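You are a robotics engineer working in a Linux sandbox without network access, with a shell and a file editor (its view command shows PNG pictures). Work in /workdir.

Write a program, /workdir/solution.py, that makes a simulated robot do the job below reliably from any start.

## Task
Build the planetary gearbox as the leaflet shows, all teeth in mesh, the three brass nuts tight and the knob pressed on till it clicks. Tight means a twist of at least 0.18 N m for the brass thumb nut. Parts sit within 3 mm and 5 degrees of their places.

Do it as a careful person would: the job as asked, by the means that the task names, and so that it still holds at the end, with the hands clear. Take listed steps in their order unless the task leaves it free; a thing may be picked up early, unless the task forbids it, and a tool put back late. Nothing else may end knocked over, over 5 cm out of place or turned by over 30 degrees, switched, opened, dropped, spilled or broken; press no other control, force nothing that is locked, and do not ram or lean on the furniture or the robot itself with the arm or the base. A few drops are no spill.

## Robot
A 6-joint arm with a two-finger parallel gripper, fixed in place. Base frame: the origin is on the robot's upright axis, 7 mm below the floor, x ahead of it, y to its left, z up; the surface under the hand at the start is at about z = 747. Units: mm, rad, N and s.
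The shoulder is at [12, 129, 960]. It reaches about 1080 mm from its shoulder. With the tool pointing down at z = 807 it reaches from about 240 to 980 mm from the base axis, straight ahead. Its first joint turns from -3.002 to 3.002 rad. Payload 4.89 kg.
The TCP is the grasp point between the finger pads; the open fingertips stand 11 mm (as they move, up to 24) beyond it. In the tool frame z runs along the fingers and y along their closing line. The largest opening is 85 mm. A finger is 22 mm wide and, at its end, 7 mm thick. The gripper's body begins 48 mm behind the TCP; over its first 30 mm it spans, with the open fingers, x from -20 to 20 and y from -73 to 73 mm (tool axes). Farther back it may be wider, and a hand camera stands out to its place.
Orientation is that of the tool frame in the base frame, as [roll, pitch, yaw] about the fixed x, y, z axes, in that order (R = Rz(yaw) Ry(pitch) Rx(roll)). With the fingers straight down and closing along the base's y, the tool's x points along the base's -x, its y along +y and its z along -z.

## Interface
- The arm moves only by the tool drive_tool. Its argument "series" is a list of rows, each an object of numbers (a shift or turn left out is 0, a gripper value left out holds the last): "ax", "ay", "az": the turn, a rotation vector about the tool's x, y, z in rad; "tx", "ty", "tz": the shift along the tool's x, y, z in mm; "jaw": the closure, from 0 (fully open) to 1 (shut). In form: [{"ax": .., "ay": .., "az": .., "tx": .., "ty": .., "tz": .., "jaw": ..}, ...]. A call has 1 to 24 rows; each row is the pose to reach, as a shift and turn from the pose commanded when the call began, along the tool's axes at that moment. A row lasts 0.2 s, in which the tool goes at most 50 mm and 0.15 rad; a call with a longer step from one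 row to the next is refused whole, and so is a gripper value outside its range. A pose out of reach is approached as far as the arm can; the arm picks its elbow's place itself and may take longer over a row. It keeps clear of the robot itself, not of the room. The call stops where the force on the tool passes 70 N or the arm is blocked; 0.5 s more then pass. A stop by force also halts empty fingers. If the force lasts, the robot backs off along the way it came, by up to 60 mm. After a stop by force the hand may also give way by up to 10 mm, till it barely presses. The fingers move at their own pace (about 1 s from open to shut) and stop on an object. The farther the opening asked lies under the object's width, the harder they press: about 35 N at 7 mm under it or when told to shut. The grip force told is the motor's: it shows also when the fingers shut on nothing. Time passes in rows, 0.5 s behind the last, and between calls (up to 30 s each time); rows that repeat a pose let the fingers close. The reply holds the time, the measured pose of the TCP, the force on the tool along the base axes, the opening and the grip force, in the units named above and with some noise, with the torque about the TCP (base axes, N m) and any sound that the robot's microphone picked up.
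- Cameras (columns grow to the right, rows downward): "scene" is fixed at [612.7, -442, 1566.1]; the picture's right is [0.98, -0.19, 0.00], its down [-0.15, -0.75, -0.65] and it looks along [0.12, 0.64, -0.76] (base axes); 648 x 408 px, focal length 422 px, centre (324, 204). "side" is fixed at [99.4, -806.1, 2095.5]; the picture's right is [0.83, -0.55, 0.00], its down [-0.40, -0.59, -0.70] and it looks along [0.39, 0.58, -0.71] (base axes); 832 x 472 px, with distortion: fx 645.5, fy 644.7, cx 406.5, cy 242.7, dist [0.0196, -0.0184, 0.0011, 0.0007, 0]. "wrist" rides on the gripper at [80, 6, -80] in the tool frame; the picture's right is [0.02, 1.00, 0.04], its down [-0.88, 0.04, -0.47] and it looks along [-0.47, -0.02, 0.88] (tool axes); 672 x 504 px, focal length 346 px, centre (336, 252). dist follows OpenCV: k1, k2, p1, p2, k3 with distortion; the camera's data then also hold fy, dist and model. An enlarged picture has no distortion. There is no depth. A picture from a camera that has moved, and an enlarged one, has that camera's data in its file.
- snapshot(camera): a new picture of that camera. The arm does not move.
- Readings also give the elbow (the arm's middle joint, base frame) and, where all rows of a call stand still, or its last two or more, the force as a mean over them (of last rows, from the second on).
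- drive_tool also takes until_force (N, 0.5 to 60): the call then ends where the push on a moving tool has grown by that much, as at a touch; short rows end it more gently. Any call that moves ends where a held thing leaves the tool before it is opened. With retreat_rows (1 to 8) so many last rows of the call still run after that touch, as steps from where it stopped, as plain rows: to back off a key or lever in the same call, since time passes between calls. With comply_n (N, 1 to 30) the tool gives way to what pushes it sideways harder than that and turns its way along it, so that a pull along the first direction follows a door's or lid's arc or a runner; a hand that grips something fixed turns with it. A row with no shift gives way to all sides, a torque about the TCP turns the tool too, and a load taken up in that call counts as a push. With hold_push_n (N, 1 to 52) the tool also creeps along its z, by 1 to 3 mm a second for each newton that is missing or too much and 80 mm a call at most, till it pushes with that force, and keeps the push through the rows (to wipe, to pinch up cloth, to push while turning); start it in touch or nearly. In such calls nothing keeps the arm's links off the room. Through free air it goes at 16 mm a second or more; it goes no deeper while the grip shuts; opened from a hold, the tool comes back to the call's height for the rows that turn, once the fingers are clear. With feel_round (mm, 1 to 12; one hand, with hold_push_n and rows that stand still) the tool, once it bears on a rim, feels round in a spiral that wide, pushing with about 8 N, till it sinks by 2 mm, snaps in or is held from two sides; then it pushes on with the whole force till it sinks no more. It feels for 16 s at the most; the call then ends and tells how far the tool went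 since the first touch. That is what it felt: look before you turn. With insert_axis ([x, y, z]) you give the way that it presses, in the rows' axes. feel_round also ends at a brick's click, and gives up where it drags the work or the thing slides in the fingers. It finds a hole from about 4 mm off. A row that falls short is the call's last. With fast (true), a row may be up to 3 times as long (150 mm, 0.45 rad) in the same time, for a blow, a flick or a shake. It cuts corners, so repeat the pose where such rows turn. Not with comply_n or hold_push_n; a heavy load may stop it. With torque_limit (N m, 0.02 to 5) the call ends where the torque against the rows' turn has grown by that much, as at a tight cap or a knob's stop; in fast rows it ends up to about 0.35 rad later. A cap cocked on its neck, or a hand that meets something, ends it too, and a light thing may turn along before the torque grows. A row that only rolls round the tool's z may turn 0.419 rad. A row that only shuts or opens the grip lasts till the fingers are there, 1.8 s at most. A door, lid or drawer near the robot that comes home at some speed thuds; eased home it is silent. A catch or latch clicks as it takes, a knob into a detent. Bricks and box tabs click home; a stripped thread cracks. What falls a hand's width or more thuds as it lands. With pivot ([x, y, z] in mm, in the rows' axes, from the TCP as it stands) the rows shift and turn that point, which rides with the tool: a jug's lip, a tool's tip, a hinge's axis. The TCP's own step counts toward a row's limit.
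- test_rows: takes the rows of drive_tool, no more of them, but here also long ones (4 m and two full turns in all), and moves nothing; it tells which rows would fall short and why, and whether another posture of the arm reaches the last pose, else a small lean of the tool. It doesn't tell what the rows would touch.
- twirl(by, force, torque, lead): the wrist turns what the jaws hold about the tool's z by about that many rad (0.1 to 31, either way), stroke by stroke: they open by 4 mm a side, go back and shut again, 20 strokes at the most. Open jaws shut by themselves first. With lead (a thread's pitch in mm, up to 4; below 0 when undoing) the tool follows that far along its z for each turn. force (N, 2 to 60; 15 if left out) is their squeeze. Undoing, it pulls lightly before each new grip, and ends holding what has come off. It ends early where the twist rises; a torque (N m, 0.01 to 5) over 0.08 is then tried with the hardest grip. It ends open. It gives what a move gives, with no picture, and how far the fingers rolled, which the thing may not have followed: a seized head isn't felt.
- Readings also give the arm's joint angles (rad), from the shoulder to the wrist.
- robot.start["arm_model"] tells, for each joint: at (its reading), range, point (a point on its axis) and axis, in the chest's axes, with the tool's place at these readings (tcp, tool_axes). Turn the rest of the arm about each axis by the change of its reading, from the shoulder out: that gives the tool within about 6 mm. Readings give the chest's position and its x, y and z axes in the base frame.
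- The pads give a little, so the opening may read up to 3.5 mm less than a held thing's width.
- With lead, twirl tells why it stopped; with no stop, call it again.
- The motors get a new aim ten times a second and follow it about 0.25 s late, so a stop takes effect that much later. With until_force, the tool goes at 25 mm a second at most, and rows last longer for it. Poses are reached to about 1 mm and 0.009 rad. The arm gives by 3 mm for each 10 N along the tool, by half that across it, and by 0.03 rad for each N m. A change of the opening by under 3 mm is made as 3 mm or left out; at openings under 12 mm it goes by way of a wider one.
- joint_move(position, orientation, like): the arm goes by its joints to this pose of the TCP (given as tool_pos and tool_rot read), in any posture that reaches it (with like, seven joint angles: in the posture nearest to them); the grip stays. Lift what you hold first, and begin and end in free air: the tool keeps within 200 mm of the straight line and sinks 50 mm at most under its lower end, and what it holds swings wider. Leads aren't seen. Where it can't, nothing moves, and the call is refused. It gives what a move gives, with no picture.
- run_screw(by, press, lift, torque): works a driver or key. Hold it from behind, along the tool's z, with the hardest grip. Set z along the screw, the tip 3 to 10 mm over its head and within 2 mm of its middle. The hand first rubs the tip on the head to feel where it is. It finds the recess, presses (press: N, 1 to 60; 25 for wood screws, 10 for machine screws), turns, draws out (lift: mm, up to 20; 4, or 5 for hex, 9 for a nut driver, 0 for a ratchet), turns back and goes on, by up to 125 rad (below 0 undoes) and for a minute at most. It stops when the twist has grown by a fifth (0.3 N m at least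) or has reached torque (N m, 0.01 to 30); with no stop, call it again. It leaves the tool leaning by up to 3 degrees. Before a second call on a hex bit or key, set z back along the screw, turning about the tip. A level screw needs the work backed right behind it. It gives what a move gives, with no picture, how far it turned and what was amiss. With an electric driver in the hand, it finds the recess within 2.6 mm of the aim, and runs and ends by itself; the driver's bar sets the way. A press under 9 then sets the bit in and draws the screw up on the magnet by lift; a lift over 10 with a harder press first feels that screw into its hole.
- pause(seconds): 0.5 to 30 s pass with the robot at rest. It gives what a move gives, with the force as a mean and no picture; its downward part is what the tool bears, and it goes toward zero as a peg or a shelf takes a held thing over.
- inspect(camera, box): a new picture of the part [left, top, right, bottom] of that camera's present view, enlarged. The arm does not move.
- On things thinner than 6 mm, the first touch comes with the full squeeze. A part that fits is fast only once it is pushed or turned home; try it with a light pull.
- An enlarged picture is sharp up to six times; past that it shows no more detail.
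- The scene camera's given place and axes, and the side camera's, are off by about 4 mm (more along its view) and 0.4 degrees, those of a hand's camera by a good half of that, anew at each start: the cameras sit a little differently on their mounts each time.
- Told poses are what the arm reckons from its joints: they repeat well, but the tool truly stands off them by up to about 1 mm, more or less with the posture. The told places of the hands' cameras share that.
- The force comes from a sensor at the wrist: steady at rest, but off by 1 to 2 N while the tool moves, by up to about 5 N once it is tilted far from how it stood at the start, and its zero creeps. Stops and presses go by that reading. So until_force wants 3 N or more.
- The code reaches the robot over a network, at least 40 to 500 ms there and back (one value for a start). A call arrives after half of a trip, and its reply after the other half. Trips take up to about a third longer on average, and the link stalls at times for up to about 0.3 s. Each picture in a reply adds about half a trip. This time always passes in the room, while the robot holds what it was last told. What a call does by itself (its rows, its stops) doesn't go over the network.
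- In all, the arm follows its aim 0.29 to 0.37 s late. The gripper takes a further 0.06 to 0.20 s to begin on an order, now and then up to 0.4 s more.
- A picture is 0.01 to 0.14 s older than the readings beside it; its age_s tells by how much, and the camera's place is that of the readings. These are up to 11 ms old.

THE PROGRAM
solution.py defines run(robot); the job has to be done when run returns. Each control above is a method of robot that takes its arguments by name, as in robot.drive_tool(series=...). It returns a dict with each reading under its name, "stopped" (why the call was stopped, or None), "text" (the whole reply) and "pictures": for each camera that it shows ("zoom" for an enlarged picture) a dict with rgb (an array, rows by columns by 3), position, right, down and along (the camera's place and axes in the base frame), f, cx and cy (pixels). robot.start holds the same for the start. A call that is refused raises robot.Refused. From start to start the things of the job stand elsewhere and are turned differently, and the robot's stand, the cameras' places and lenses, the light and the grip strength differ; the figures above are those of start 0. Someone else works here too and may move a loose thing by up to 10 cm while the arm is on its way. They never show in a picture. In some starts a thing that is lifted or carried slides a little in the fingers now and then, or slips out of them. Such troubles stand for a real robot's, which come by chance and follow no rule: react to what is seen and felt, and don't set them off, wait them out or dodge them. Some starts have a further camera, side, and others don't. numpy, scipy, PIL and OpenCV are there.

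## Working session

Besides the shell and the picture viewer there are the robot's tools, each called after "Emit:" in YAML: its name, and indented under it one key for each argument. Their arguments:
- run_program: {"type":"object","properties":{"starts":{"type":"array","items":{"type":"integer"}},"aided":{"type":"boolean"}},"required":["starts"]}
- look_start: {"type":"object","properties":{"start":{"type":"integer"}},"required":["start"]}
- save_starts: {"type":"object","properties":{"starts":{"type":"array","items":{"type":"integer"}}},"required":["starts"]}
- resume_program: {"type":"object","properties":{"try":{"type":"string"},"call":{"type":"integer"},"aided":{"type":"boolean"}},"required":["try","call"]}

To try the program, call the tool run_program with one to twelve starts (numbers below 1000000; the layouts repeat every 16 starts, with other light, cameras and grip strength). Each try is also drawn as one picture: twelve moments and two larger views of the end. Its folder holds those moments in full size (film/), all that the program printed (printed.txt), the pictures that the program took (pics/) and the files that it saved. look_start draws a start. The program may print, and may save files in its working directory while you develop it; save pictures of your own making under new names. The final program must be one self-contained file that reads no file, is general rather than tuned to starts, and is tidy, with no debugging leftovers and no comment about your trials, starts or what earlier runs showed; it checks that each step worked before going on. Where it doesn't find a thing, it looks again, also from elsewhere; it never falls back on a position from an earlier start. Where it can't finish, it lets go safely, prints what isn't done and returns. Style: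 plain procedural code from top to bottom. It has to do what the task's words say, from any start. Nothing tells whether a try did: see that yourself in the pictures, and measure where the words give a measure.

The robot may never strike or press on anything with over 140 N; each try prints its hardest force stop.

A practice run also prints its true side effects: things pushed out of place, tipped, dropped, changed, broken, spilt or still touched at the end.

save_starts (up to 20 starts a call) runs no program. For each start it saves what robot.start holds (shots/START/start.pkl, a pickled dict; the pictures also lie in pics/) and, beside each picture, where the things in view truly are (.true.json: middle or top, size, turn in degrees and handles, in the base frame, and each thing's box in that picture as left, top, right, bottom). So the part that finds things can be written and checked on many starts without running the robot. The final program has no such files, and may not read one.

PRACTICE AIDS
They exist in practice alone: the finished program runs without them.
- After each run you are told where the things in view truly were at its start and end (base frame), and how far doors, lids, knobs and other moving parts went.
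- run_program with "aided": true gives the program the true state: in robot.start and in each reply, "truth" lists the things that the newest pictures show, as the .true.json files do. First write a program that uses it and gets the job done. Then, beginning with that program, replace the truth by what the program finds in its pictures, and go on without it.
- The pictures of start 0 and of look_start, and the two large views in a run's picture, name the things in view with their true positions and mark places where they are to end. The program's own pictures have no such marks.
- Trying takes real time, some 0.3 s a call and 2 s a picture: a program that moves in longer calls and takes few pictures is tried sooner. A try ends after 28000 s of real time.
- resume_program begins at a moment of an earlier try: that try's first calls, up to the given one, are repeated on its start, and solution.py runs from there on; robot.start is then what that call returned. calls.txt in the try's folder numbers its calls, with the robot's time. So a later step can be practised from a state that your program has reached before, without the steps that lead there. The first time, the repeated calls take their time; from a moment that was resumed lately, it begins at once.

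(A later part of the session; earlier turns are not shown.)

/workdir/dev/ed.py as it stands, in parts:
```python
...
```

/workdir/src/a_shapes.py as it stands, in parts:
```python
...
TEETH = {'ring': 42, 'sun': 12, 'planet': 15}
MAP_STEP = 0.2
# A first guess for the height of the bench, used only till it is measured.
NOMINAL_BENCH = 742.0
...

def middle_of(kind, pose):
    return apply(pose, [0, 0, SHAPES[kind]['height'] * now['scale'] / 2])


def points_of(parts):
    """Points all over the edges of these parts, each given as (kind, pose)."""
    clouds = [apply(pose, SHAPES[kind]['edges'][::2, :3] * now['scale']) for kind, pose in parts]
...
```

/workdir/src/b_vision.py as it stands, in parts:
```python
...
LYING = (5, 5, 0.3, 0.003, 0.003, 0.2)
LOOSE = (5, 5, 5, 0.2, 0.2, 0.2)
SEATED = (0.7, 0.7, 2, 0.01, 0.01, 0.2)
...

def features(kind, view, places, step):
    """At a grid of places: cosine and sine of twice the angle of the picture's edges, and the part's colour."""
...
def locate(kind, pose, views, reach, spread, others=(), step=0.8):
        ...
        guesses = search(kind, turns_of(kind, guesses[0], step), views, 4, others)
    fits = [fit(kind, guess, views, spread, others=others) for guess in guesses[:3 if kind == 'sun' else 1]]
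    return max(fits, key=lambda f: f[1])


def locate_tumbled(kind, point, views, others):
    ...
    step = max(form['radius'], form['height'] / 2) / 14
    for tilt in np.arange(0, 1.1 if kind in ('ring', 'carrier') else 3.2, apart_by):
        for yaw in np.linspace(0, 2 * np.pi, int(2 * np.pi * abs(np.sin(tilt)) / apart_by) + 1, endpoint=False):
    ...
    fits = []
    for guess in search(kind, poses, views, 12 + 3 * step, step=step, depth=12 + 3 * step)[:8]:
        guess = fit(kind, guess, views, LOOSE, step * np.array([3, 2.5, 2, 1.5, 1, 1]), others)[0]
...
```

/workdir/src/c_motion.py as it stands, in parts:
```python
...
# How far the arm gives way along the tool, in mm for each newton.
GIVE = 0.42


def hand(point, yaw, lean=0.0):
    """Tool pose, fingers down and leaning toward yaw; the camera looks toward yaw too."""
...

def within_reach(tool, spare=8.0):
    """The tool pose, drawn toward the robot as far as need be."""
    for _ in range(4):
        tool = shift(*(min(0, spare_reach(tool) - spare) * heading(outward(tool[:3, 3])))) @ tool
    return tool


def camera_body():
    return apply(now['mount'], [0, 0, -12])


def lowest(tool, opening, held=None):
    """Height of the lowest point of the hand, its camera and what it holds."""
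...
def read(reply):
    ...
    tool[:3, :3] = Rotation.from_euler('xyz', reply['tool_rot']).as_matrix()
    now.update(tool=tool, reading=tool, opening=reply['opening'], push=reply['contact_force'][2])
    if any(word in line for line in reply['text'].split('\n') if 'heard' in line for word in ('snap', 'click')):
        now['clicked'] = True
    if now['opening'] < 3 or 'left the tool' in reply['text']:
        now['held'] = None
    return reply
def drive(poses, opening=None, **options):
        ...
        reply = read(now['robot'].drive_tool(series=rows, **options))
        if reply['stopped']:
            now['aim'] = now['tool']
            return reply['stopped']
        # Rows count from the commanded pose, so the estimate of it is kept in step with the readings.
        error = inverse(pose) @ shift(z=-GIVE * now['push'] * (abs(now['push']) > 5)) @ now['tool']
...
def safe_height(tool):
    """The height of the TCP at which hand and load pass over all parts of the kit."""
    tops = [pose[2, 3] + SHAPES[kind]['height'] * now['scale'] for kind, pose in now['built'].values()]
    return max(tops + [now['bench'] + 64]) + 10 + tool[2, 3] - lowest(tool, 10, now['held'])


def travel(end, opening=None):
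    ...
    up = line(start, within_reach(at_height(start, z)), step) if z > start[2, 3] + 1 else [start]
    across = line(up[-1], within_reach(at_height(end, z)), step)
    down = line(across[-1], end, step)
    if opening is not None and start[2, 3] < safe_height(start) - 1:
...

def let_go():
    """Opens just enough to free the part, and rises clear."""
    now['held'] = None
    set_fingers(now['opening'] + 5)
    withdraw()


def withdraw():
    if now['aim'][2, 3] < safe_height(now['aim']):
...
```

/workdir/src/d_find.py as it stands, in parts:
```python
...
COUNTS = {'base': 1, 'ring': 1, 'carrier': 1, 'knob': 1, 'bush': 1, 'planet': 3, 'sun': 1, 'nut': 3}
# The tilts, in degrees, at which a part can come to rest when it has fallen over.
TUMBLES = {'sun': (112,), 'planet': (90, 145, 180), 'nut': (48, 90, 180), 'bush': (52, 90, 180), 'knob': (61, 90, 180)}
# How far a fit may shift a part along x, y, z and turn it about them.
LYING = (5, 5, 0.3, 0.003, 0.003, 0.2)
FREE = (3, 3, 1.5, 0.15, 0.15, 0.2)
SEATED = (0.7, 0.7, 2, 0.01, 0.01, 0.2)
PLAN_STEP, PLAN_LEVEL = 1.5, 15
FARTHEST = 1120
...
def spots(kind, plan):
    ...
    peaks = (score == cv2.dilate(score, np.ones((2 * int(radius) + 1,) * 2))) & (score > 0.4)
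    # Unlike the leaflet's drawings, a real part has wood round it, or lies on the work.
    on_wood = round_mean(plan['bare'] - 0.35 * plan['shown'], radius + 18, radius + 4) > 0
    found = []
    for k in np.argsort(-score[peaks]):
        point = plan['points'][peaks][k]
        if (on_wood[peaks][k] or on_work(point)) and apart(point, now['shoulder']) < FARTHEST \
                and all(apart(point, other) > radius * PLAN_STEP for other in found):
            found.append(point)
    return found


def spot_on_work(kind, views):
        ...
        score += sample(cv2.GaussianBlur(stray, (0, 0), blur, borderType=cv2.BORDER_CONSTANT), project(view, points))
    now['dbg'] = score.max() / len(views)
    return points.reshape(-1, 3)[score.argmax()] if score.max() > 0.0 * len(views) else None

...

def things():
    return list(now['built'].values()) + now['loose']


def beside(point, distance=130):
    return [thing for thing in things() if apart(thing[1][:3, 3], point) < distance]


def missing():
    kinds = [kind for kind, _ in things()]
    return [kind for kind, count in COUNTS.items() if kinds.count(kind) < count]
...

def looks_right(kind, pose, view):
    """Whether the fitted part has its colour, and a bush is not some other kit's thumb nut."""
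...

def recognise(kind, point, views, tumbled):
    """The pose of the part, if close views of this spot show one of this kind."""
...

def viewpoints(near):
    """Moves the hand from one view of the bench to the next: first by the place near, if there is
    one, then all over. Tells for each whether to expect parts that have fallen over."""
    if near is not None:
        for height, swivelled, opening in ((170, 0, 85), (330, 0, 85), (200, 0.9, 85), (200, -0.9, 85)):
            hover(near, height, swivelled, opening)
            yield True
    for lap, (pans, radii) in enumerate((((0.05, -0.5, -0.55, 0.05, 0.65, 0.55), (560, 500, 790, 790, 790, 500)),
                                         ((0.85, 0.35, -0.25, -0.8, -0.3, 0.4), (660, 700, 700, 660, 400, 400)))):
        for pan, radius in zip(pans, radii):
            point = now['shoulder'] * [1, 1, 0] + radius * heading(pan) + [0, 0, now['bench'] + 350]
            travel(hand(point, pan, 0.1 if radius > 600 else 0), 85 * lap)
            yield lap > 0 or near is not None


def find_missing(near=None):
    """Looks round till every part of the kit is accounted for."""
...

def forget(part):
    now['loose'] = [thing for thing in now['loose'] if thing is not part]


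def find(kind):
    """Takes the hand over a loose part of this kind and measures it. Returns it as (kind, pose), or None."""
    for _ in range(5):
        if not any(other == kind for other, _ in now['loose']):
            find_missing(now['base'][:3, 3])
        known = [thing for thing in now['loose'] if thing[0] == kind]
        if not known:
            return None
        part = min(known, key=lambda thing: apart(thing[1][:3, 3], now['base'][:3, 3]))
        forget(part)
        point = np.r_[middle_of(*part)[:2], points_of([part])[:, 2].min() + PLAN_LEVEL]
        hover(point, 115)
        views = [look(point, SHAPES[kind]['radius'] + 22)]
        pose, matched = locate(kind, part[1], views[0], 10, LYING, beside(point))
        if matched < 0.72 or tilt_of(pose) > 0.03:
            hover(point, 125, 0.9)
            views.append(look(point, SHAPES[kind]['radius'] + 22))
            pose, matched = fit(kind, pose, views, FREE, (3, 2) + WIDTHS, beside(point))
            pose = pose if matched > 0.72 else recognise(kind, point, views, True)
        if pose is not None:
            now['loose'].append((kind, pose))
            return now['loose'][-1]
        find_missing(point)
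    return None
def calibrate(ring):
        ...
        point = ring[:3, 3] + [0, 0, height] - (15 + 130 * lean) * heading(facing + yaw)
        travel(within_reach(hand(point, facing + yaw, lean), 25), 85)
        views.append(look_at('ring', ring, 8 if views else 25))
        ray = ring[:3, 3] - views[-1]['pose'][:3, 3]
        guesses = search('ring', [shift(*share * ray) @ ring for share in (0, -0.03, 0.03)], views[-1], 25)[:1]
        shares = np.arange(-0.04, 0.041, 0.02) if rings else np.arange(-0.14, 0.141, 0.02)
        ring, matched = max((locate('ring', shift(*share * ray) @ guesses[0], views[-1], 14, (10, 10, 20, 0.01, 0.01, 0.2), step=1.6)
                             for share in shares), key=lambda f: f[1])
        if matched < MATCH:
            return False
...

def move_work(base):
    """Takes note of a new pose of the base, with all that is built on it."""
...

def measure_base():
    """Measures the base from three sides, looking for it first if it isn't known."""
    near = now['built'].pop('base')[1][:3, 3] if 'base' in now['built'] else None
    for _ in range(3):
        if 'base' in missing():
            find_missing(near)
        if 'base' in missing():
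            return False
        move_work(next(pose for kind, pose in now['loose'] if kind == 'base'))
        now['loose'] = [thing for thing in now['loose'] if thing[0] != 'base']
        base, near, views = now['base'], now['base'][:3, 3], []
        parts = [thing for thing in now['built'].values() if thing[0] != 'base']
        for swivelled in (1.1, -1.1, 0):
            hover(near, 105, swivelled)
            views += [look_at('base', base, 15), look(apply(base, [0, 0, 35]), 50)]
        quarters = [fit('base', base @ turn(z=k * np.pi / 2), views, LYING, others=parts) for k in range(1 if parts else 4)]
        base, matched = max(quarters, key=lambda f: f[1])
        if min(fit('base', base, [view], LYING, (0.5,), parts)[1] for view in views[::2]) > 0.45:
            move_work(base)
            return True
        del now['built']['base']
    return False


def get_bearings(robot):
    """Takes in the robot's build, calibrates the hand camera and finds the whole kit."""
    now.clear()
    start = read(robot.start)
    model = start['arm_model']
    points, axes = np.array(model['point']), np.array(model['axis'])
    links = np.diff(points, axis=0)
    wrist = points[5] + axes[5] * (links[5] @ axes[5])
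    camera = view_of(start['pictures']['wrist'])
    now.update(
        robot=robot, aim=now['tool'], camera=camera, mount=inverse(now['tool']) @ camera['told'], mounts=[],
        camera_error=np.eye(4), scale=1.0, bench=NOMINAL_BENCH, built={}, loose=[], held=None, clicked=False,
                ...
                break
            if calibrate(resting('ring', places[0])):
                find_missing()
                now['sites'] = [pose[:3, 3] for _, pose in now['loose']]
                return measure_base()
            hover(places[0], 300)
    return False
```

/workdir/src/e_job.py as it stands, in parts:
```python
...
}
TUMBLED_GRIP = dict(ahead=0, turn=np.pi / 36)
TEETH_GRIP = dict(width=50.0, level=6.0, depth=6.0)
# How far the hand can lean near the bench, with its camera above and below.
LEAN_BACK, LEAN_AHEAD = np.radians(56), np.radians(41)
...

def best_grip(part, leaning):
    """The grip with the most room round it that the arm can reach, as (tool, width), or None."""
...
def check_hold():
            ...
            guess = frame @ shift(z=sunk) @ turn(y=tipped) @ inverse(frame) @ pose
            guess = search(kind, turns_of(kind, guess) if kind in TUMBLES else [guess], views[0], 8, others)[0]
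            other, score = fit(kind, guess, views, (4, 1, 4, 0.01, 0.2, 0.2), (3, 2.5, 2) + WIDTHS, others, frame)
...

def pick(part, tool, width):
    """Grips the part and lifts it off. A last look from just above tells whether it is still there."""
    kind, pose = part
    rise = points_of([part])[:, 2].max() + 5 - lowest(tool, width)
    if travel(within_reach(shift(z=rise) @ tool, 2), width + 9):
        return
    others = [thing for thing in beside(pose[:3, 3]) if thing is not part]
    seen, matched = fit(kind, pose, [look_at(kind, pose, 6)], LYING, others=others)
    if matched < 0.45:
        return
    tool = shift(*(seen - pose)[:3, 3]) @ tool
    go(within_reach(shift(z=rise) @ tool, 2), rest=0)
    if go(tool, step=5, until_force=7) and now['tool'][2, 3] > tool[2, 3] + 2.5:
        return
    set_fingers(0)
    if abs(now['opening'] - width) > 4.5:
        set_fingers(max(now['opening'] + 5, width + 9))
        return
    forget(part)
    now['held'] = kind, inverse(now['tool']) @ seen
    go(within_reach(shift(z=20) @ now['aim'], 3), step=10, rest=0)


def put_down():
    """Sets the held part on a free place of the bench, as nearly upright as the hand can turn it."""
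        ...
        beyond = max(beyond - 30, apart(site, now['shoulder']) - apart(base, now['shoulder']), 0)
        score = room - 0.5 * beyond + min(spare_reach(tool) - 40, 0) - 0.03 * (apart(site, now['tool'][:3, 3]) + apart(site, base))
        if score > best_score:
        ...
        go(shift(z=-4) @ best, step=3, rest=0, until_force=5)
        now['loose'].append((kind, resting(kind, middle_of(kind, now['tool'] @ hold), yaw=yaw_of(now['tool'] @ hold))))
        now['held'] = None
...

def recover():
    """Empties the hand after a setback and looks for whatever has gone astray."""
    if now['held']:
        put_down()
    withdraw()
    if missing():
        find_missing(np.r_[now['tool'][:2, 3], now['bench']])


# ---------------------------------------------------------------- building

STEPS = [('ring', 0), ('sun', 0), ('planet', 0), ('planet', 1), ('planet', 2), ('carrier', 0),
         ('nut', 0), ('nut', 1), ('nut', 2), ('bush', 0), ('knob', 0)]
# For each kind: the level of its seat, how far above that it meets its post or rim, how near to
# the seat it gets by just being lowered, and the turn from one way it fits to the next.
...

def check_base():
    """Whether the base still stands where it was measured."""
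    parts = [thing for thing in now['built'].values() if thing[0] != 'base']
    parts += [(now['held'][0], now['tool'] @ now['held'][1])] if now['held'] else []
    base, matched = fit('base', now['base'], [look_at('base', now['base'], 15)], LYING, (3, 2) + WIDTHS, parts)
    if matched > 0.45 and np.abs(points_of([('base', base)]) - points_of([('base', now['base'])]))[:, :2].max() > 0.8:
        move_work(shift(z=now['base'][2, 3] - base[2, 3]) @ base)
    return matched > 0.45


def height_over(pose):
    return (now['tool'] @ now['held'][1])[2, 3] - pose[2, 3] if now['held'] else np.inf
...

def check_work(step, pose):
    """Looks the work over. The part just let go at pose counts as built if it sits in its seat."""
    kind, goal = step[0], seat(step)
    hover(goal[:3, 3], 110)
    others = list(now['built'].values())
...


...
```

```bash
cd /workdir && python3 - <<'EOF'
import sys; sys.path.insert(0,'dev')
from ed import *
# ---- motion
sub('c_motion.py','''GIVE = 0.42
''','''GIVE = 0.42
# How near the wrist may come to the shoulder.
FOLDED = 190
''',
'''    if now['opening'] < 3 or 'left the tool' in reply['text']:
''','''    if now['opening'] < now['gripped_at'] - 4 or 'left the tool' in reply['text']:
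''',
'''        if reply['stopped']:
            now['aim'] = now['tool']
            return reply['stopped']
''','''        if reply['stopped'] or 'out of reach' in reply['text']:
            now['aim'] = now['tool']
            return reply['stopped'] or 'out of reach'
''',
'''    tops = [pose[2, 3] + SHAPES[kind]['height'] * now['scale'] for kind, pose in now['built'].values()]
    return max(tops + [now['bench'] + 64]) + 10 + tool[2, 3] - lowest(tool, 10, now['held'])
''','''    top = points_of(things())[:, 2].max(initial=now['bench'] + 64)
    return top + 10 + tool[2, 3] - lowest(tool, 10, now['held'])
''',
'''    across = line(up[-1], within_reach(at_height(end, z)), step)
''','''    across = [within_reach(pose, 2) for pose in line(up[-1], within_reach(at_height(end, z)), step)]
''')
func('c_motion.py','within_reach','''
def within_reach(tool, spare=8.0):
    """The tool pose, moved toward the robot or away from it as far as need be."""
    for _ in range(4):
        left = spare_reach(tool)
        tool = shift(*(left - np.clip(left, spare, now['arm']['length'] - FOLDED)) * heading(outward(tool[:3, 3]))) @ tool
    return tool


def reachable(tool, spare):
    return spare < spare_reach(tool) < now['arm']['length'] - FOLDED
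''')
# ---- shapes
sub('a_shapes.py','''def middle_of(kind, pose):''','''def things():
    """All parts whose poses are known, each as (kind, pose)."""
    return list(now['built'].values()) + now['loose']


def beside(point, distance=130):
    return [thing for thing in things() if apart(thing[1][:3, 3], point) < distance]


def middle_of(kind, pose):''',
'''"""Points all over the edges of these parts, each given as (kind, pose)."""''','''"""Points all over the edges of these parts."""''')
# ---- finding
func('d_find.py','things',''); func('d_find.py','beside','')
sub('d_find.py','''# The tilts, in degrees, at which a part can come to rest when it has fallen over.
TUMBLES = {'sun': (112,), 'planet': (90, 145, 180), 'nut': (48, 90, 180), 'bush': (52, 90, 180), 'knob': (61, 90, 180)}
# How far a fit may shift a part along x, y, z and turn it about them.
LYING = (5, 5, 0.3, 0.003, 0.003, 0.2)
FREE = (3, 3, 1.5, 0.15, 0.15, 0.2)
SEATED = (0.7, 0.7, 2, 0.01, 0.01, 0.2)
''','',
'''    # Unlike the leaflet's drawings, a real part has wood round it, or lies on the work.
    on_wood = round_mean(plan['bare'] - 0.35 * plan['shown'], radius + 18, radius + 4) > 0
    found = []
    for k in np.argsort(-score[peaks]):
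        point = plan['points'][peaks][k]
        if (on_wood[peaks][k] or on_work(point)) and apart(point, now['shoulder']) < FARTHEST \\
                and all(apart(point, other) > radius * PLAN_STEP for other in found):
            found.append(point)
    return found
''','''    # Unlike the leaflet's drawings, a real part has wood round it.
    peaks &= round_mean(plan['bare'] - 0.3 * plan['shown'], radius + 18, radius + 4) > 0
    taken = [(middle_of(*thing), SHAPES[thing[0]]['radius'] + 4) for thing in things() if thing[0] in COMPACT]
    found = []
    for point in plan['points'][peaks][np.argsort(-score[peaks])]:
        if apart(point, now['shoulder']) < FARTHEST and all(apart(point, other) > room for other, room in taken):
            found.append(point)
            taken.append((point, radius * PLAN_STEP))
    return found
''',
'''    now['dbg'] = score.max() / len(views)
''','',"score.max() > 0.0 * len(views)","score.max() > 0.1 * len(views)",
"[shift(*share * ray) @ ring for share in (0, -0.03, 0.03)], views[-1], 25)[:1]","[shift(*share * ray) @ ring for share in (0, -0.03, 0.03)], views[-1:], 25)[0]",
"guesses = search('ring'","guess = search('ring'",
'''        ring, matched = max((locate('ring', shift(*share * ray) @ guesses[0], views[-1], 14, (10, 10, 20, 0.01, 0.01, 0.2), step=1.6)
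                             for share in shares), key=lambda f: f[1])
''','''        ring, matched = best_of(locate('ring', shift(*share * ray) @ guess, views[-1:], 14, LEVEL, step=1.6) for share in shares)
''',
'''    now.clear()
    start''','''    now.update(gripped_at=0.0)
    start''',
'''                now['sites'] = [pose[:3, 3] for _, pose in now['loose']]
                return measure_base()
''','''                now['sites'] = [pose[:3, 3] for _, pose in now['loose']]
                for base in [thing for thing in now['loose'] if thing[0] == 'base']:
                    forget(base)
                    move_work(base[1])
                return 'base' in now['built'] and bool(measure_base())
''')
sub('b_vision.py','''LOOSE = (5,''','''LEVEL = (10, 10, 20, 0.01, 0.01, 0.2)
LOOSE = (5,''',
'''def features(kind''','''def best_of(fits):
    return max(fits, key=lambda f: f[1])


def features(kind''',
'''    fits = [fit(kind, guess, views, spread, others=others) for guess in guesses[:3 if kind == 'sun' else 1]]
    return max(fits, key=lambda f: f[1])
''','''    return best_of(fit(kind, guess, views, spread, others=others) for guess in guesses[:3 if kind == 'sun' else 1])
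''',"1.1 if kind in ('ring', 'carrier') else 3.2","3.2 if kind in COMPACT else 1.1","depth=12 + 3 * step)[:8]","depth=12 + 3 * step)[:6]")
sub('a_shapes.py','''MAP_STEP = 0.2
''','''COMPACT = ('sun', 'planet', 'nut', 'bush', 'knob')
MAP_STEP = 0.2
''')
func('d_find.py','on_work','''
def forget(part):
    now['loose'] = [thing for thing in now['loose'] if thing is not part]
''')
s=open('src/d_find.py').read(); a=s.rindex('def forget(part)'); b=s.index('def find(kind)'); open('src/d_find.py','w').write(s[:a]+s[b:])
func('d_find.py','resting','''
def standing(point, yaw=0.0):
    """The pose of a part that stands upright on the bench at this point."""
    return shift(*point[:2], now['bench']) @ turn(z=yaw)
''')
func('d_find.py','looks_right','''
def looks_right(kind, pose, views):
    """Whether the fitted part has room there and has its colour, and a bush is not some other kit's thumb nut."""
    if kind == 'base':
        return True
    bulk, others = apply(pose, SHAPES[kind]['bulk'] * now['scale']), beside(pose[:3, 3])
    clash = sum(inside(SHAPES[other], apply(inverse(at), bulk) / now['scale']).mean() for other, at in others)
    colour = np.mean([coloured(kind, sample(view['rgb'], project(view, bulk)[None])) for view in views])
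    if clash > 0.06 or bulk[:, 2].min() < now['bench'] - 3 or colour < 0.4:
        return False
    if kind != 'bush':
        return True
    as_nut = best_of(locate('nut', guess, views, 4, LOOSE, others) for guess in (pose, standing(pose[:3, 3])))
    return as_nut[1] < fit(kind, pose, views, LOOSE, others=others)[1]
''')
func('d_find.py','recognise','''
def recognise(kind, point, view):
    """The pose of the part, if this close view of the spot shows one of this kind standing there."""
    others = beside(point)
    if kind == 'carrier':
        point = on_plane(view, project(view, point), point[2] - 8)
    pose = locate(kind, standing(point), [view], 18, LYING, others, 2.5 if kind == 'base' else 0.8)[0]
    pose, matched = fit(kind, pose, [view], LYING, others=others)
    return pose if matched > (0.4 if kind == 'base' else MATCH) and looks_right(kind, pose, [view]) else None


def something_at(kind, point, view):
    """Whether a good deal of the part's colour shows near the point."""
    x, y = np.meshgrid(*[np.linspace(-2, 2, 41) * SHAPES[kind]['radius']] * 2)
    stray = sample(stray_pixels(kind, view), project(view, point + np.dstack([x, y, 0 * x]))) > 0
    return round_mean(stray, 10)[10:-10, 10:-10].max() > (0.45 if kind in COMPACT else 0.2)


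def examine(kind, point):
    """The pose of the part, if views from three sides show one of this kind near the point, lying any way up."""
    views = []
    for swivelled in (1.1, -1.1, 0):
        hover(point, 145, swivelled)
        views.append(look(point, SHAPES[kind]['radius'] + 25))
    for pose, matched in sorted(locate_tumbled(kind, point, views, beside(point)), key=lambda f: -f[1]):
        if matched > 0.48 and looks_right(kind, pose, views):
            return pose
    return None


def note(kind, pose):
    if pose is not None:
        now['loose'].append((kind, pose))
''')
func('d_find.py','viewpoints','''
def viewpoints(near):
    """Moves the hand from one view of the bench to the next: first by the place near, if there is
    one, then all over. Tells for each whether to expect parts that have fallen over."""
    if near is not None:
        for height, swivelled in ((170, 0), (330, 0), (220, 1.2), (220, -1.2)):
            hover(near, height, swivelled)
            yield True
    for lap, (pans, radii) in enumerate((((0.05, -0.5, -0.55, 0.05, 0.65, 0.55), (560, 500, 790, 790, 790, 500)),
                                         ((0.85, 0.35, -0.25, -0.8, -0.3, 0.4), (660, 700, 700, 660, 400, 400)))):
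        for pan, radius in zip(pans, radii):
            point = now['shoulder'] * [1, 1, 0] + radius * heading(pan) + [0, 0, now['bench'] + 350]
            travel(hand(point, pan, 0.1 if radius > 600 else 0), 85 * lap)
            yield lap > 0 or near is not None
''')
func('d_find.py','find_missing','''
def search_work():
    """Measures the work anew and looks on it for parts that are missing."""
    views = measure_base()
    for kind in missing() if views else ():
        point = spot_on_work(kind, views)
        if point is not None:
            note(kind, examine(kind, point))


def find_missing(near=None):
    """Looks round till every part of the kit is accounted for."""
    examined, by_work = [], near is not None and apart(near, now['base'][:3, 3]) < 150
    if by_work:
        search_work()
    for number, tumbled in enumerate(viewpoints(near) if missing() else ()):
        plan, doubtful = plan_of(whole_view()), []
        for kind in missing():
            for point in spots(kind, plan)[:2 + COUNTS[kind]]:
                if kind not in missing():
                    break
                view = look(point, SHAPES[kind]['radius'] + 25)
                pose = recognise(kind, point, view)
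                note(kind, pose)
                if pose is None and tumbled and something_at(kind, point, view):
                    doubtful.append((kind, point))
        for kind, point in doubtful:
            if kind in missing() and sum(apart(point, other) < 15 for other in examined) < 1 + number // 8:
                examined.append(point)
                note(kind, examine(kind, point))
        if missing() and number == 1 and near is not None and not by_work:
            search_work()
        if not missing():
            return
''')
func('d_find.py','find','''
def find(kind):
    """Takes the hand over a loose part of this kind and measures it. Returns it as (kind, pose), or None."""
    for _ in range(5):
        if not any(other == kind for other, _ in now['loose']):
            find_missing(now['base'][:3, 3])
        known = [thing for thing in now['loose'] if thing[0] == kind]
        if not known:
            return None
        part = min(known, key=lambda thing: apart(thing[1][:3, 3], now['base'][:3, 3]))
        point = middle_of(*part)
        hover(point, 115)
        forget(part)
        view = look(point, SHAPES[kind]['radius'] + 22)
        pose, matched = locate(kind, part[1], [view], 10, LYING, beside(point))
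        if matched < 0.7:
            pose = examine(kind, point) if something_at(kind, point, view) else None
        if pose is not None:
            note(kind, pose)
            return now['loose'][-1]
        find_missing(point)
    return None
''')
func('d_find.py','measure_base','''
def measure_base():
    """Measures the base from three sides, looking round for it if it has moved. Returns the wide views, or None."""
    for height in (220, 330, None):
        views = []
        for swivelled in (1.1, -1.1, 0):
            hover(now['base'][:3, 3], 145 if missing() else 105, swivelled)
            views += [look_at('base', now['base'], 45 if missing() else 15), look(apply(now['base'], [0, 0, 35]), 50)]
        fits = []
        for _ in range(4):
            move_work(now['base'] @ turn(z=np.pi / 2))
            base, matched = fit('base', now['base'], views, LYING, (4, 2.5) + WIDTHS, mounted())
            move_work(base if matched > 0.45 else now['base'])
            if ('planet', 0) in now['built']:
                matched += locate(*now['built']['planet', 0], views[1::2], 1, SEATED, mounted(('planet', 0)))[1] / 2
            fits.append((base, matched))
        move_work(best_of(fits)[0])
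        if min(fit('base', now['base'], [view], LYING, (0.5,), mounted())[1] for view in views[::2]) > 0.45:
            measure_gears()
            return views[::2]
        if height:
            hover(now['base'][:3, 3], height)
            turned = [now['base'] @ turn(z=angle) for angle in np.radians(np.arange(-45, 45, 2))]
            move_work(search('base', turned, [look(now['base'][:3, 3], 200)], 110)[0])
    return None


def measure_gears():
    """Measures anew how ring and sun stand, as long as other gears still have to mesh with them."""
    for gear in ('ring', 0), ('sun', 0):
        if gear in now['built'] and ('planet', 2) not in now['built']:
            kind, before = now['built'][gear]
            after, matched = locate(kind, before, [look_at(kind, before, 6)], 1, SEATED, mounted(gear) + [now['built']['base']])
            now['built'][gear] = kind, after if matched > MATCH else before
''')
sub('d_find.py','''def move_work(base):''','''def mounted(but=None):
    """The parts that are built on the base, leaving out the one of the step but."""
    return [part for step, part in now['built'].items() if step not in ('base', but)]


def move_work(base):''',"calibrate(resting('ring', places[0]))","calibrate(standing(places[0]))")
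EOF
cat tmp/idt.out
```

```text
(no output)
```

```bash
cd /workdir && python3 - <<'EOF'
import sys; sys.path.insert(0,'dev')
from ed import *
sub('e_job.py','''TUMBLED_GRIP = dict(ahead=0, turn=np.pi / 36)
TEETH_GRIP = dict(width=50.0, level=6.0, depth=6.0)
''','''# A second place to grip a part that has fallen.
SPARE_GRIPS = {
    'sun': dict(width=22.0, level=17.0, depth=4.0),
    'planet': dict(width=50.0, level=6.0, depth=5.5),
    'nut': dict(width=14.4, level=2.5, depth=2.4),
    'bush': dict(width=18.1, level=2.2, depth=2.0),
    'knob': dict(width=22.1, level=6.0, depth=5.0),
}
# How much wider than a part the fingers open for it.
SLACK = 8.0
''')
func('e_job.py','grips','''
def grips(kind, pose, any_way):
    """The tool poses that grip the part, each with its width and how awkward it is: square to the
    part as it is mounted, or any way that serves to move it and turn it upright."""
    fallen = any_way and kind in COMPACT and (tilt_of(pose) > 0.05 or pose[2, 3] > now['bench'] + 3)
    places = [GRIPS[kind]] + ([dict(GRIPS[kind], **SPARE_GRIPS[kind])] if fallen else [])
    offsets = [(a, d) for a in (0, -4, 4, -7, 7) for d in (0, 3, -1.5, -3, -4.5)] if any_way else [(0, 0), (-4, 0), (4, 0)]
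    for rank, grip in enumerate(places):
        width, level, depth, ahead, left = (now['scale'] * grip[key] for key in ('width', 'level', 'depth', 'ahead', 'left'))
        for spin in np.arange(0, 2 * np.pi - 0.01, np.pi / 18 if fallen else grip['turn']):
            frame = pose @ turn(z=spin) @ shift(0 if fallen else ahead, left, level)
            for lean in np.radians(np.arange(-180, 180, 4)) if any_way else (0.0,):
                tool = frame @ turn(y=-lean) @ DOWN
                slant = np.arctan2(-tool[2, 0], -tool[2, 2])
                if abs(tool[2, 1]) > 0.5 or abs(slant) > LEAN_AHEAD or swivel(tool) > 2.1:
                    continue
                left_over = abs(lean - np.clip(lean, -LEAN_BACK, LEAN_AHEAD))
                awkward = 1.2 * swivel(tool) ** 2 + 4 * abs(slant) + 8 * abs(tool[2, 1]) + 12 * max(left_over, 0.2) + 2 * rank
                for aside, deeper in offsets:
                    if depth + deeper > -0.3 * depth:
                        cost = awkward + 0.5 * abs(aside) - (0.2 if deeper > 0 else 0.8) * deeper
                        yield tool @ shift(aside, 0, depth + deeper - fingertip(width)), width, cost
''')
func('e_job.py','best_grip','''
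def best_grip(part, any_way):
    """The grip with the most room round it that the arm can reach, as (tool, width), or None."""
    own = points_of([part])
    around = points_of([thing for thing in beside(part[1][:3, 3], 260 if any_way else 200) if thing is not part])
    best, best_score = None, -np.inf
    for tool, width, awkward in sorted(grips(*part, any_way), key=lambda grip: grip[2]):
        if 6 - awkward <= best_score:
            break
        if not reachable(shift(z=35) @ tool, 4) or lowest(tool, width) < own[:, 2].min() + 0.6:
            continue
        if any_way and gaps(tool, width + 4, own).min() < 0.7:
            continue
        room = gaps(tool, width + SLACK, around).min(initial=6)
        score = room + 10 * min(room - 0.7, 0) - awkward
        if room > (-2 if any_way else -0.5) and score > best_score:
            best, best_score = (tool, width), score
    return best
''')
func('e_job.py','pick','''
def pick(part, tool, width):
    """Grips the part and lifts it off. A last look from just above tells whether it is still there."""
    kind, pose = part
    up = unit([0, 0, 1] - tool[2, 1] * tool[:3, 1])
    above = shift(*up / up[2] * (points_of([part])[:, 2].max() + 5 - lowest(tool, width)))
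    if travel(within_reach(above @ tool, 2), width + SLACK):
        return
    others = [thing for thing in beside(pose[:3, 3]) if thing is not part]
    seen, matched = fit(kind, pose, [look_at(kind, pose, 6)], LYING, others=others)
    if matched < 0.45:
        return
    tool = shift(*middle_of(kind, seen) - middle_of(kind, pose)) @ tool
    go(within_reach(above @ tool, 2), rest=0)
    if go(tool, step=5, until_force=7) and now['tool'][2, 3] > tool[2, 3] + 2.5:
        return
    set_fingers(0)
    if abs(now['opening'] - width) > 4.5:
        set_fingers(max(now['opening'] + 5, width + SLACK))
        return
    forget(part)
    now.update(held=(kind, inverse(now['tool']) @ seen), gripped_at=now['opening'])
    go(within_reach(shift(z=20) @ now['aim'], 3), step=10, rest=0)
''')
func('e_job.py','fetch','''
def fetch(part):
    """Picks the part up; returns whether it is held fit for mounting. One that is out of straight
    reach or has fallen over is gripped as it comes, to be put down on a better place."""
    square = best_grip(part, False) if tilt_of(part[1]) < 2 * UPRIGHT else None
    grip = square or best_grip(part, True)
    if grip:
        pick(part, *grip)
    return check_hold() and bool(square) and held_square()
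''')
func('e_job.py','recover','''
def recover():
    """Empties the hand after a setback, looks for whatever has gone astray and checks the work."""
    if now['held']:
        put_down()
    let_go()
    if missing():
        find_missing(np.r_[now['tool'][:2, 3], now['bench']])
    hover(now['base'][:3, 3], 145 if missing() else 110)
    if check_base():
        measure_gears()
        return True
    return bool(measure_base())
''')
func('e_job.py','check_base','''
def check_base():
    """Follows small shifts of the base; returns whether it still stands about where it was measured."""
    parts = mounted() + ([(now['held'][0], now['tool'] @ now['held'][1])] if now['held'] else [])
    base, matched = fit('base', now['base'], [look_at('base', now['base'], 15)], LYING, (3, 2) + WIDTHS, parts)
    if matched > 0.45 and np.abs(points_of([('base', base)]) - points_of([('base', now['base'])]))[:, :2].max() > 0.8:
        move_work(shift(z=now['base'][2, 3] - base[2, 3]) @ base)
    return matched > 0.45
''')
s=open('src/e_job.py').read(); a=s.index('def check_base'); b=s.index('def height_over'); cb=s[a:b]; open('src/e_job.py','w').write(s[:a]+s[b:])
sub('d_find.py','def measure_gears():',cb+'def measure_gears():')
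func('e_job.py','tighten','''
def tighten(step, pose):
    """Runs the nut at pose down its stud, gripped afresh on the stud's axis, till the twist rises."""
    grip = GRIPS['nut']
    point = np.r_[seat(step)[:2, 3], pose[2, 3] + grip['level'] - grip['depth'] + fingertip(grip['width'])]
    if now['held']:
        now['held'] = None
        set_fingers(now['opening'] + 6)
    else:
        across = outward(point) + wrap(stud_direction(step[1]) - outward(point), np.pi)
        travel(hand(point + [0, 0, 14], across), grip['width'] * now['scale'] + 6)
    tool = hand(point, hand_yaw(now['aim']))
    go(tool, step=3, until_force=10)
    settle(tool)
    for _ in range(6):
        reply = read(now['robot'].twirl(by=31, force=15, torque=NUT_TORQUE, lead=1.0))
        now['aim'] = now['tool']
        if reply['stopped']:
            slipped_at = re.search(r'([0-9.]+) N m', reply['stopped'])
            if 'rose to the torque' in reply['stopped'] or slipped_at and float(slipped_at[1]) >= TIGHT:
                return True
    return False
''')
func('e_job.py','check_work','''
def check_work(step, pose):
    """Looks the work over. The part just let go at pose counts as built if it sits in its seat."""
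    kind, goal = step[0], seat(step)
    hover(goal[:3, 3], 110)
    pose = shift(*goal[:3, 3]) @ turn(z=yaw_of(pose))
    pose, matched = locate(kind, pose, [look_at(kind, pose, 6)], 1, SEATED, list(now['built'].values()))
    if matched < MATCH or np.linalg.norm((pose - goal)[:3, 3]) > 2:
        note(kind, pose)
        return False
    now['built'][step] = kind, pose
    if kind in ('sun', 'planet'):
        measure_gears()
    if kind == 'bush':
        sun = now['built']['sun', 0][1]
        views = [look(apply(sun, [0, 0, 47 * now['scale']]), 10)]
        hexagons = (fit('sun', sun @ turn(z=spin), views, SEATED, others=mounted(('sun', 0))) for spin in (0, np.pi / 6))
        now['built']['sun', 0] = 'sun', best_of(hexagons)[0]
    return True


def on_seat(step, pose):
    """Whether a loose part already sits where lowering it would bring it."""
    x, y, z = (pose - seat(step))[:3, 3]
    return np.hypot(x, y) < 2 and z < SEATS[step[0]]['home'] * now['scale'] and tilt_of(pose) < 0.12
''')
func('e_job.py','mount','''
def mount(step):
    """Does one step of the leaflet, starting it afresh after a setback. Returns whether it is done."""
    kind, now['clicked'] = step[0], False
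    for _ in range(12):
        part = find(kind)
        if part is None:
            return False
        if on_seat(step, part[1]) or fetch(part) and insert(step):
            forget(part)
            pose = now['tool'] @ now['held'][1] if now['held'] else part[1]
            fast = tighten(step, pose) if kind == 'nut' else press_knob(step) if kind == 'knob' else True
            let_go()
            if check_work(step, pose):
                return fast
        if not recover():
            return False
    return False
''')
sub('e_job.py',"turns_of(kind, guess) if kind in TUMBLES else [guess], views[0], 8","turns_of(kind, guess) if kind in COMPACT else [guess], views, 8",
"+ min(spare_reach(tool) - 40, 0) - 0.03","- 100 * (not reachable(tool, 30)) - 0.03",
"resting(kind, middle_of(kind, now['tool'] @ hold), yaw=yaw_of(now['tool'] @ hold))","standing(middle_of(kind, now['tool'] @ hold), yaw_of(now['tool'] @ hold))")
func('c_motion.py','let_go','''
def let_go():
    """Opens just enough to free whatever the fingers are shut on, and rises clear."""
    now['held'] = None
    if now['squeezing']:
        set_fingers(now['opening'] + 5)
    withdraw()
''')
sub('c_motion.py',"push=reply['contact_force'][2])","push=reply['contact_force'][2],\n               squeezing=reply['grip_force'] > 3)")
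EOF
cat tmp/idt.out; grep -n "TUMBLES\|resting\|FREE\|on_work(" src/*.py
```

```text
src/d_find.py:66:def spot_on_work(kind, views):
src/d_find.py:160:        point = spot_on_work(kind, views)
```

```bash
cd /workdir && while pgrep -f tmp/idt.py >/dev/null && [ ! -s tmp/idt.out ]; do sleep 5; done; tr -s ' ' '\n' < tmp/idt.out | grep -B1 -E 'BAD' | grep -v '^--' | tr '\n' ' '; echo; tr -s ' ' '\n' < tmp/idt.out | grep -E '/k|:0\.[56]' | tr '\n' ' '; tail -1 tmp/idt.out
cat > tmp/gs.py <<'EOF'
import sys,time; sys.path.insert(0,'dev')
from samples import *
from multiprocessing import Pool
S=samples(); R=pickle.load(open('tmp/sample_poses.pkl','rb'))
def one(i):
    s=S[i]; now.update(s['now']); pose,m=R[i]; t0=time.time(); part=(s['kind'],pose)
    views=[pic(v) for v in s['close']]
    lr=looks_right(s['kind'],pose,views); sa=something_at(s['kind'],middle_of(*part),views[2])
    if s['truth']['tilt']<2 and len(s['wide'])<2: return '' if lr and sa else f'{i} {lr} {sa}'
    sq=best_grip(part,False) if tilt_of(pose)<2*UPRIGHT else None
    g=sq or best_grip(part,True)
    out=f"{i}{s['kind']}{'W' if len(s['wide'])>1 else ''}{s['truth']['tilt']:.0f} {'' if lr and sa else (lr,sa)}"
    if g:
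        hold=inverse(g[0])@pose; lean=standing_lean(hold); around=points_of(beside(pose[:3,3],260))
        out+=f"{'sq' if sq else ''} w{g[1]:.0f} left{np.degrees(abs(lean-np.clip(lean,-LEAN_BACK,LEAN_AHEAD))):.0f} roll{g[0][2,1]:.1f} room{gaps(g[0],g[1]+SLACK,around).min(initial=6):.1f}"
    else: out+='NONE'
    return out+f' {time.time()-t0:.0f}s;'
print(' '.join(x for x in Pool(2).map(one,[i for i in range(len(S)) if i not in (5,20,38,44,45)],1) if x))
EOF
export OMP_NUM_THREADS=1 OPENBLAS_NUM_THREADS=1; timeout 500 python3 tmp/gs.py
```

```text
Still running in the background as job /tmp/bash_jobs.1000/31d79a379c4e (pid 4691).
```

```bash
cat /tmp/bash_jobs.1000/31d79a379c4e/stdout; tail -5 /tmp/bash_jobs.1000/31d79a379c4e/stderr
```

```text
9kn180:0.77 BAD(e12,dt-179) 20kn180:0.66/k4 BAD(e12,dt-177) 38kn121:0.03 BAD(e24,dt-40) 44bu50:0.17 BAD(e12,dt54) 45kn0:0.21 BAD(e18,dt96) 
20kn180:0.66/k4 47nu180:0.80/k1 57kn90:0.63 66bu90:0.55 72kn0:0.55 time [15.35 61.16]
0ringW0 sq w16 left0 roll0.0 room6.0 0s; 3planet180  w47 left84 roll-0.0 room6.0 0s; 7nut90  w24 left11 roll0.0 room6.0 0s; 8bush180  w24 left84 roll-0.0 room6.0 1s; 9knob180 (False, np.True_)sq w36 left0 roll-0.0 room6.0 0s; 10ringW13 sq w15 left0 roll-0.1 room6.0 0s; 11sun113  w11 left40 roll-0.0 room3.7 0s; 16nut90  w23 left16 roll0.0 room6.0 0s; 18nut90  w23 left16 roll0.0 room6.0 0s; 19bush47  w24 left0 roll0.0 room6.0 1s; 21sunW113  w12 left40 roll-0.2 room2.4 1s; 26nutW25 sq w26 left0 roll-0.0 room2.1 0s; 28nut180  w26 left84 roll0.0 room6.0 0s; 29bush180  w27 left120 roll-0.0 room6.0 1s; 30knob59  w39 left4 roll-0.1 room6.0 0s; 31planetW180  w53 left108 roll-0.0 room1.7 9s; 34nutW180  w15 left104 roll-0.0 room3.8 2s; 35nut90  w27 left11 roll0.1 room6.0 0s; 37bush45  w27 left0 roll0.0 room6.0 1s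; 39planetW168  w49 left72 roll-0.0 room0.8 6s; 41nutW90  w25 left32 roll-0.2 room0.7 1s; 42nut48  w25 left7 roll-0.0 room6.0 0s; 46carrier13  w19 left0 roll0.2 room6.0 0s; 47nut180  w24 left108 roll-0.0 room6.0 0s; 49nut180  w24 left116 roll0.0 room6.0 0s; 50bush180  w25 left120 roll0.0 room6.0 1s; 51knob59  w36 left4 roll-0.0 room6.0 0s; 52carrierW3  w21 left3 roll-0.0 room-0.5 0s; 57knob90  w40 left11 roll-0.0 room6.0 0s; 58nutW148  w15 left95 roll-0.1 room3.9 2s; 59nut47  w26 left0 roll0.0 room6.0 0s; 61bushW139  w27 left80 roll-0.1 room-0.1 5s; 62knobW39  w39 left0 roll-0.3 room-1.8 6s; 63nutW0 sq w24 left0 roll-0.0 room6.0 0s; 64nut180  w24 left84 roll-0.0 room6.0 0s; 65nut47  w24 left0 roll0.0 room6.0 0s; 66bushW90  w25 left43 roll0.2 room0.9 2s; 67knobW180  w21 left84 roll-0.0 room6.0 1s; 68nutW180  w14 left100 roll-0.0 room2.5 4s; 69nut180  w25 left84 roll0.0 room6.0 0s; 70nut72  w25 left12 roll0.0 room6.0 0s; 71bushW65  w26 left40 roll0.1 room-1.0 5s; 72knobW0 sq w38 left0 roll0.0 room6.0 0s;
```

```bash
cd /workdir && wc -l src/*.py dev/*.py && cat mk.sh
```

```text
  210 src/a_shapes.py
  298 src/b_vision.py
  183 src/c_motion.py
  338 src/d_find.py
  382 src/e_job.py
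   48 dev/collect.py
   15 dev/data.py
    8 dev/draw.py
   10 dev/ed.py
   23 dev/log.py
   20 dev/rect.py
   21 dev/samples.py
   17 dev/sf2.py
  153 dev/shapefit.py
   31 dev/summ.py
   78 dev/wrap.py
 1835 total
#!/bin/bash
# usage: mk.sh [extra.py]  -> dev solution.py ;  mk.sh final -> tidy solution.py
cd /workdir
if [ "$1" = final ]; then cat src/?_*.py > solution.py; else cat src/?_*.py $1 dev/wrap.py > solution.py; fi
python3 -c "import solution"; python3 -m pyflakes solution.py 2>/dev/null; wc -l solution.py
```

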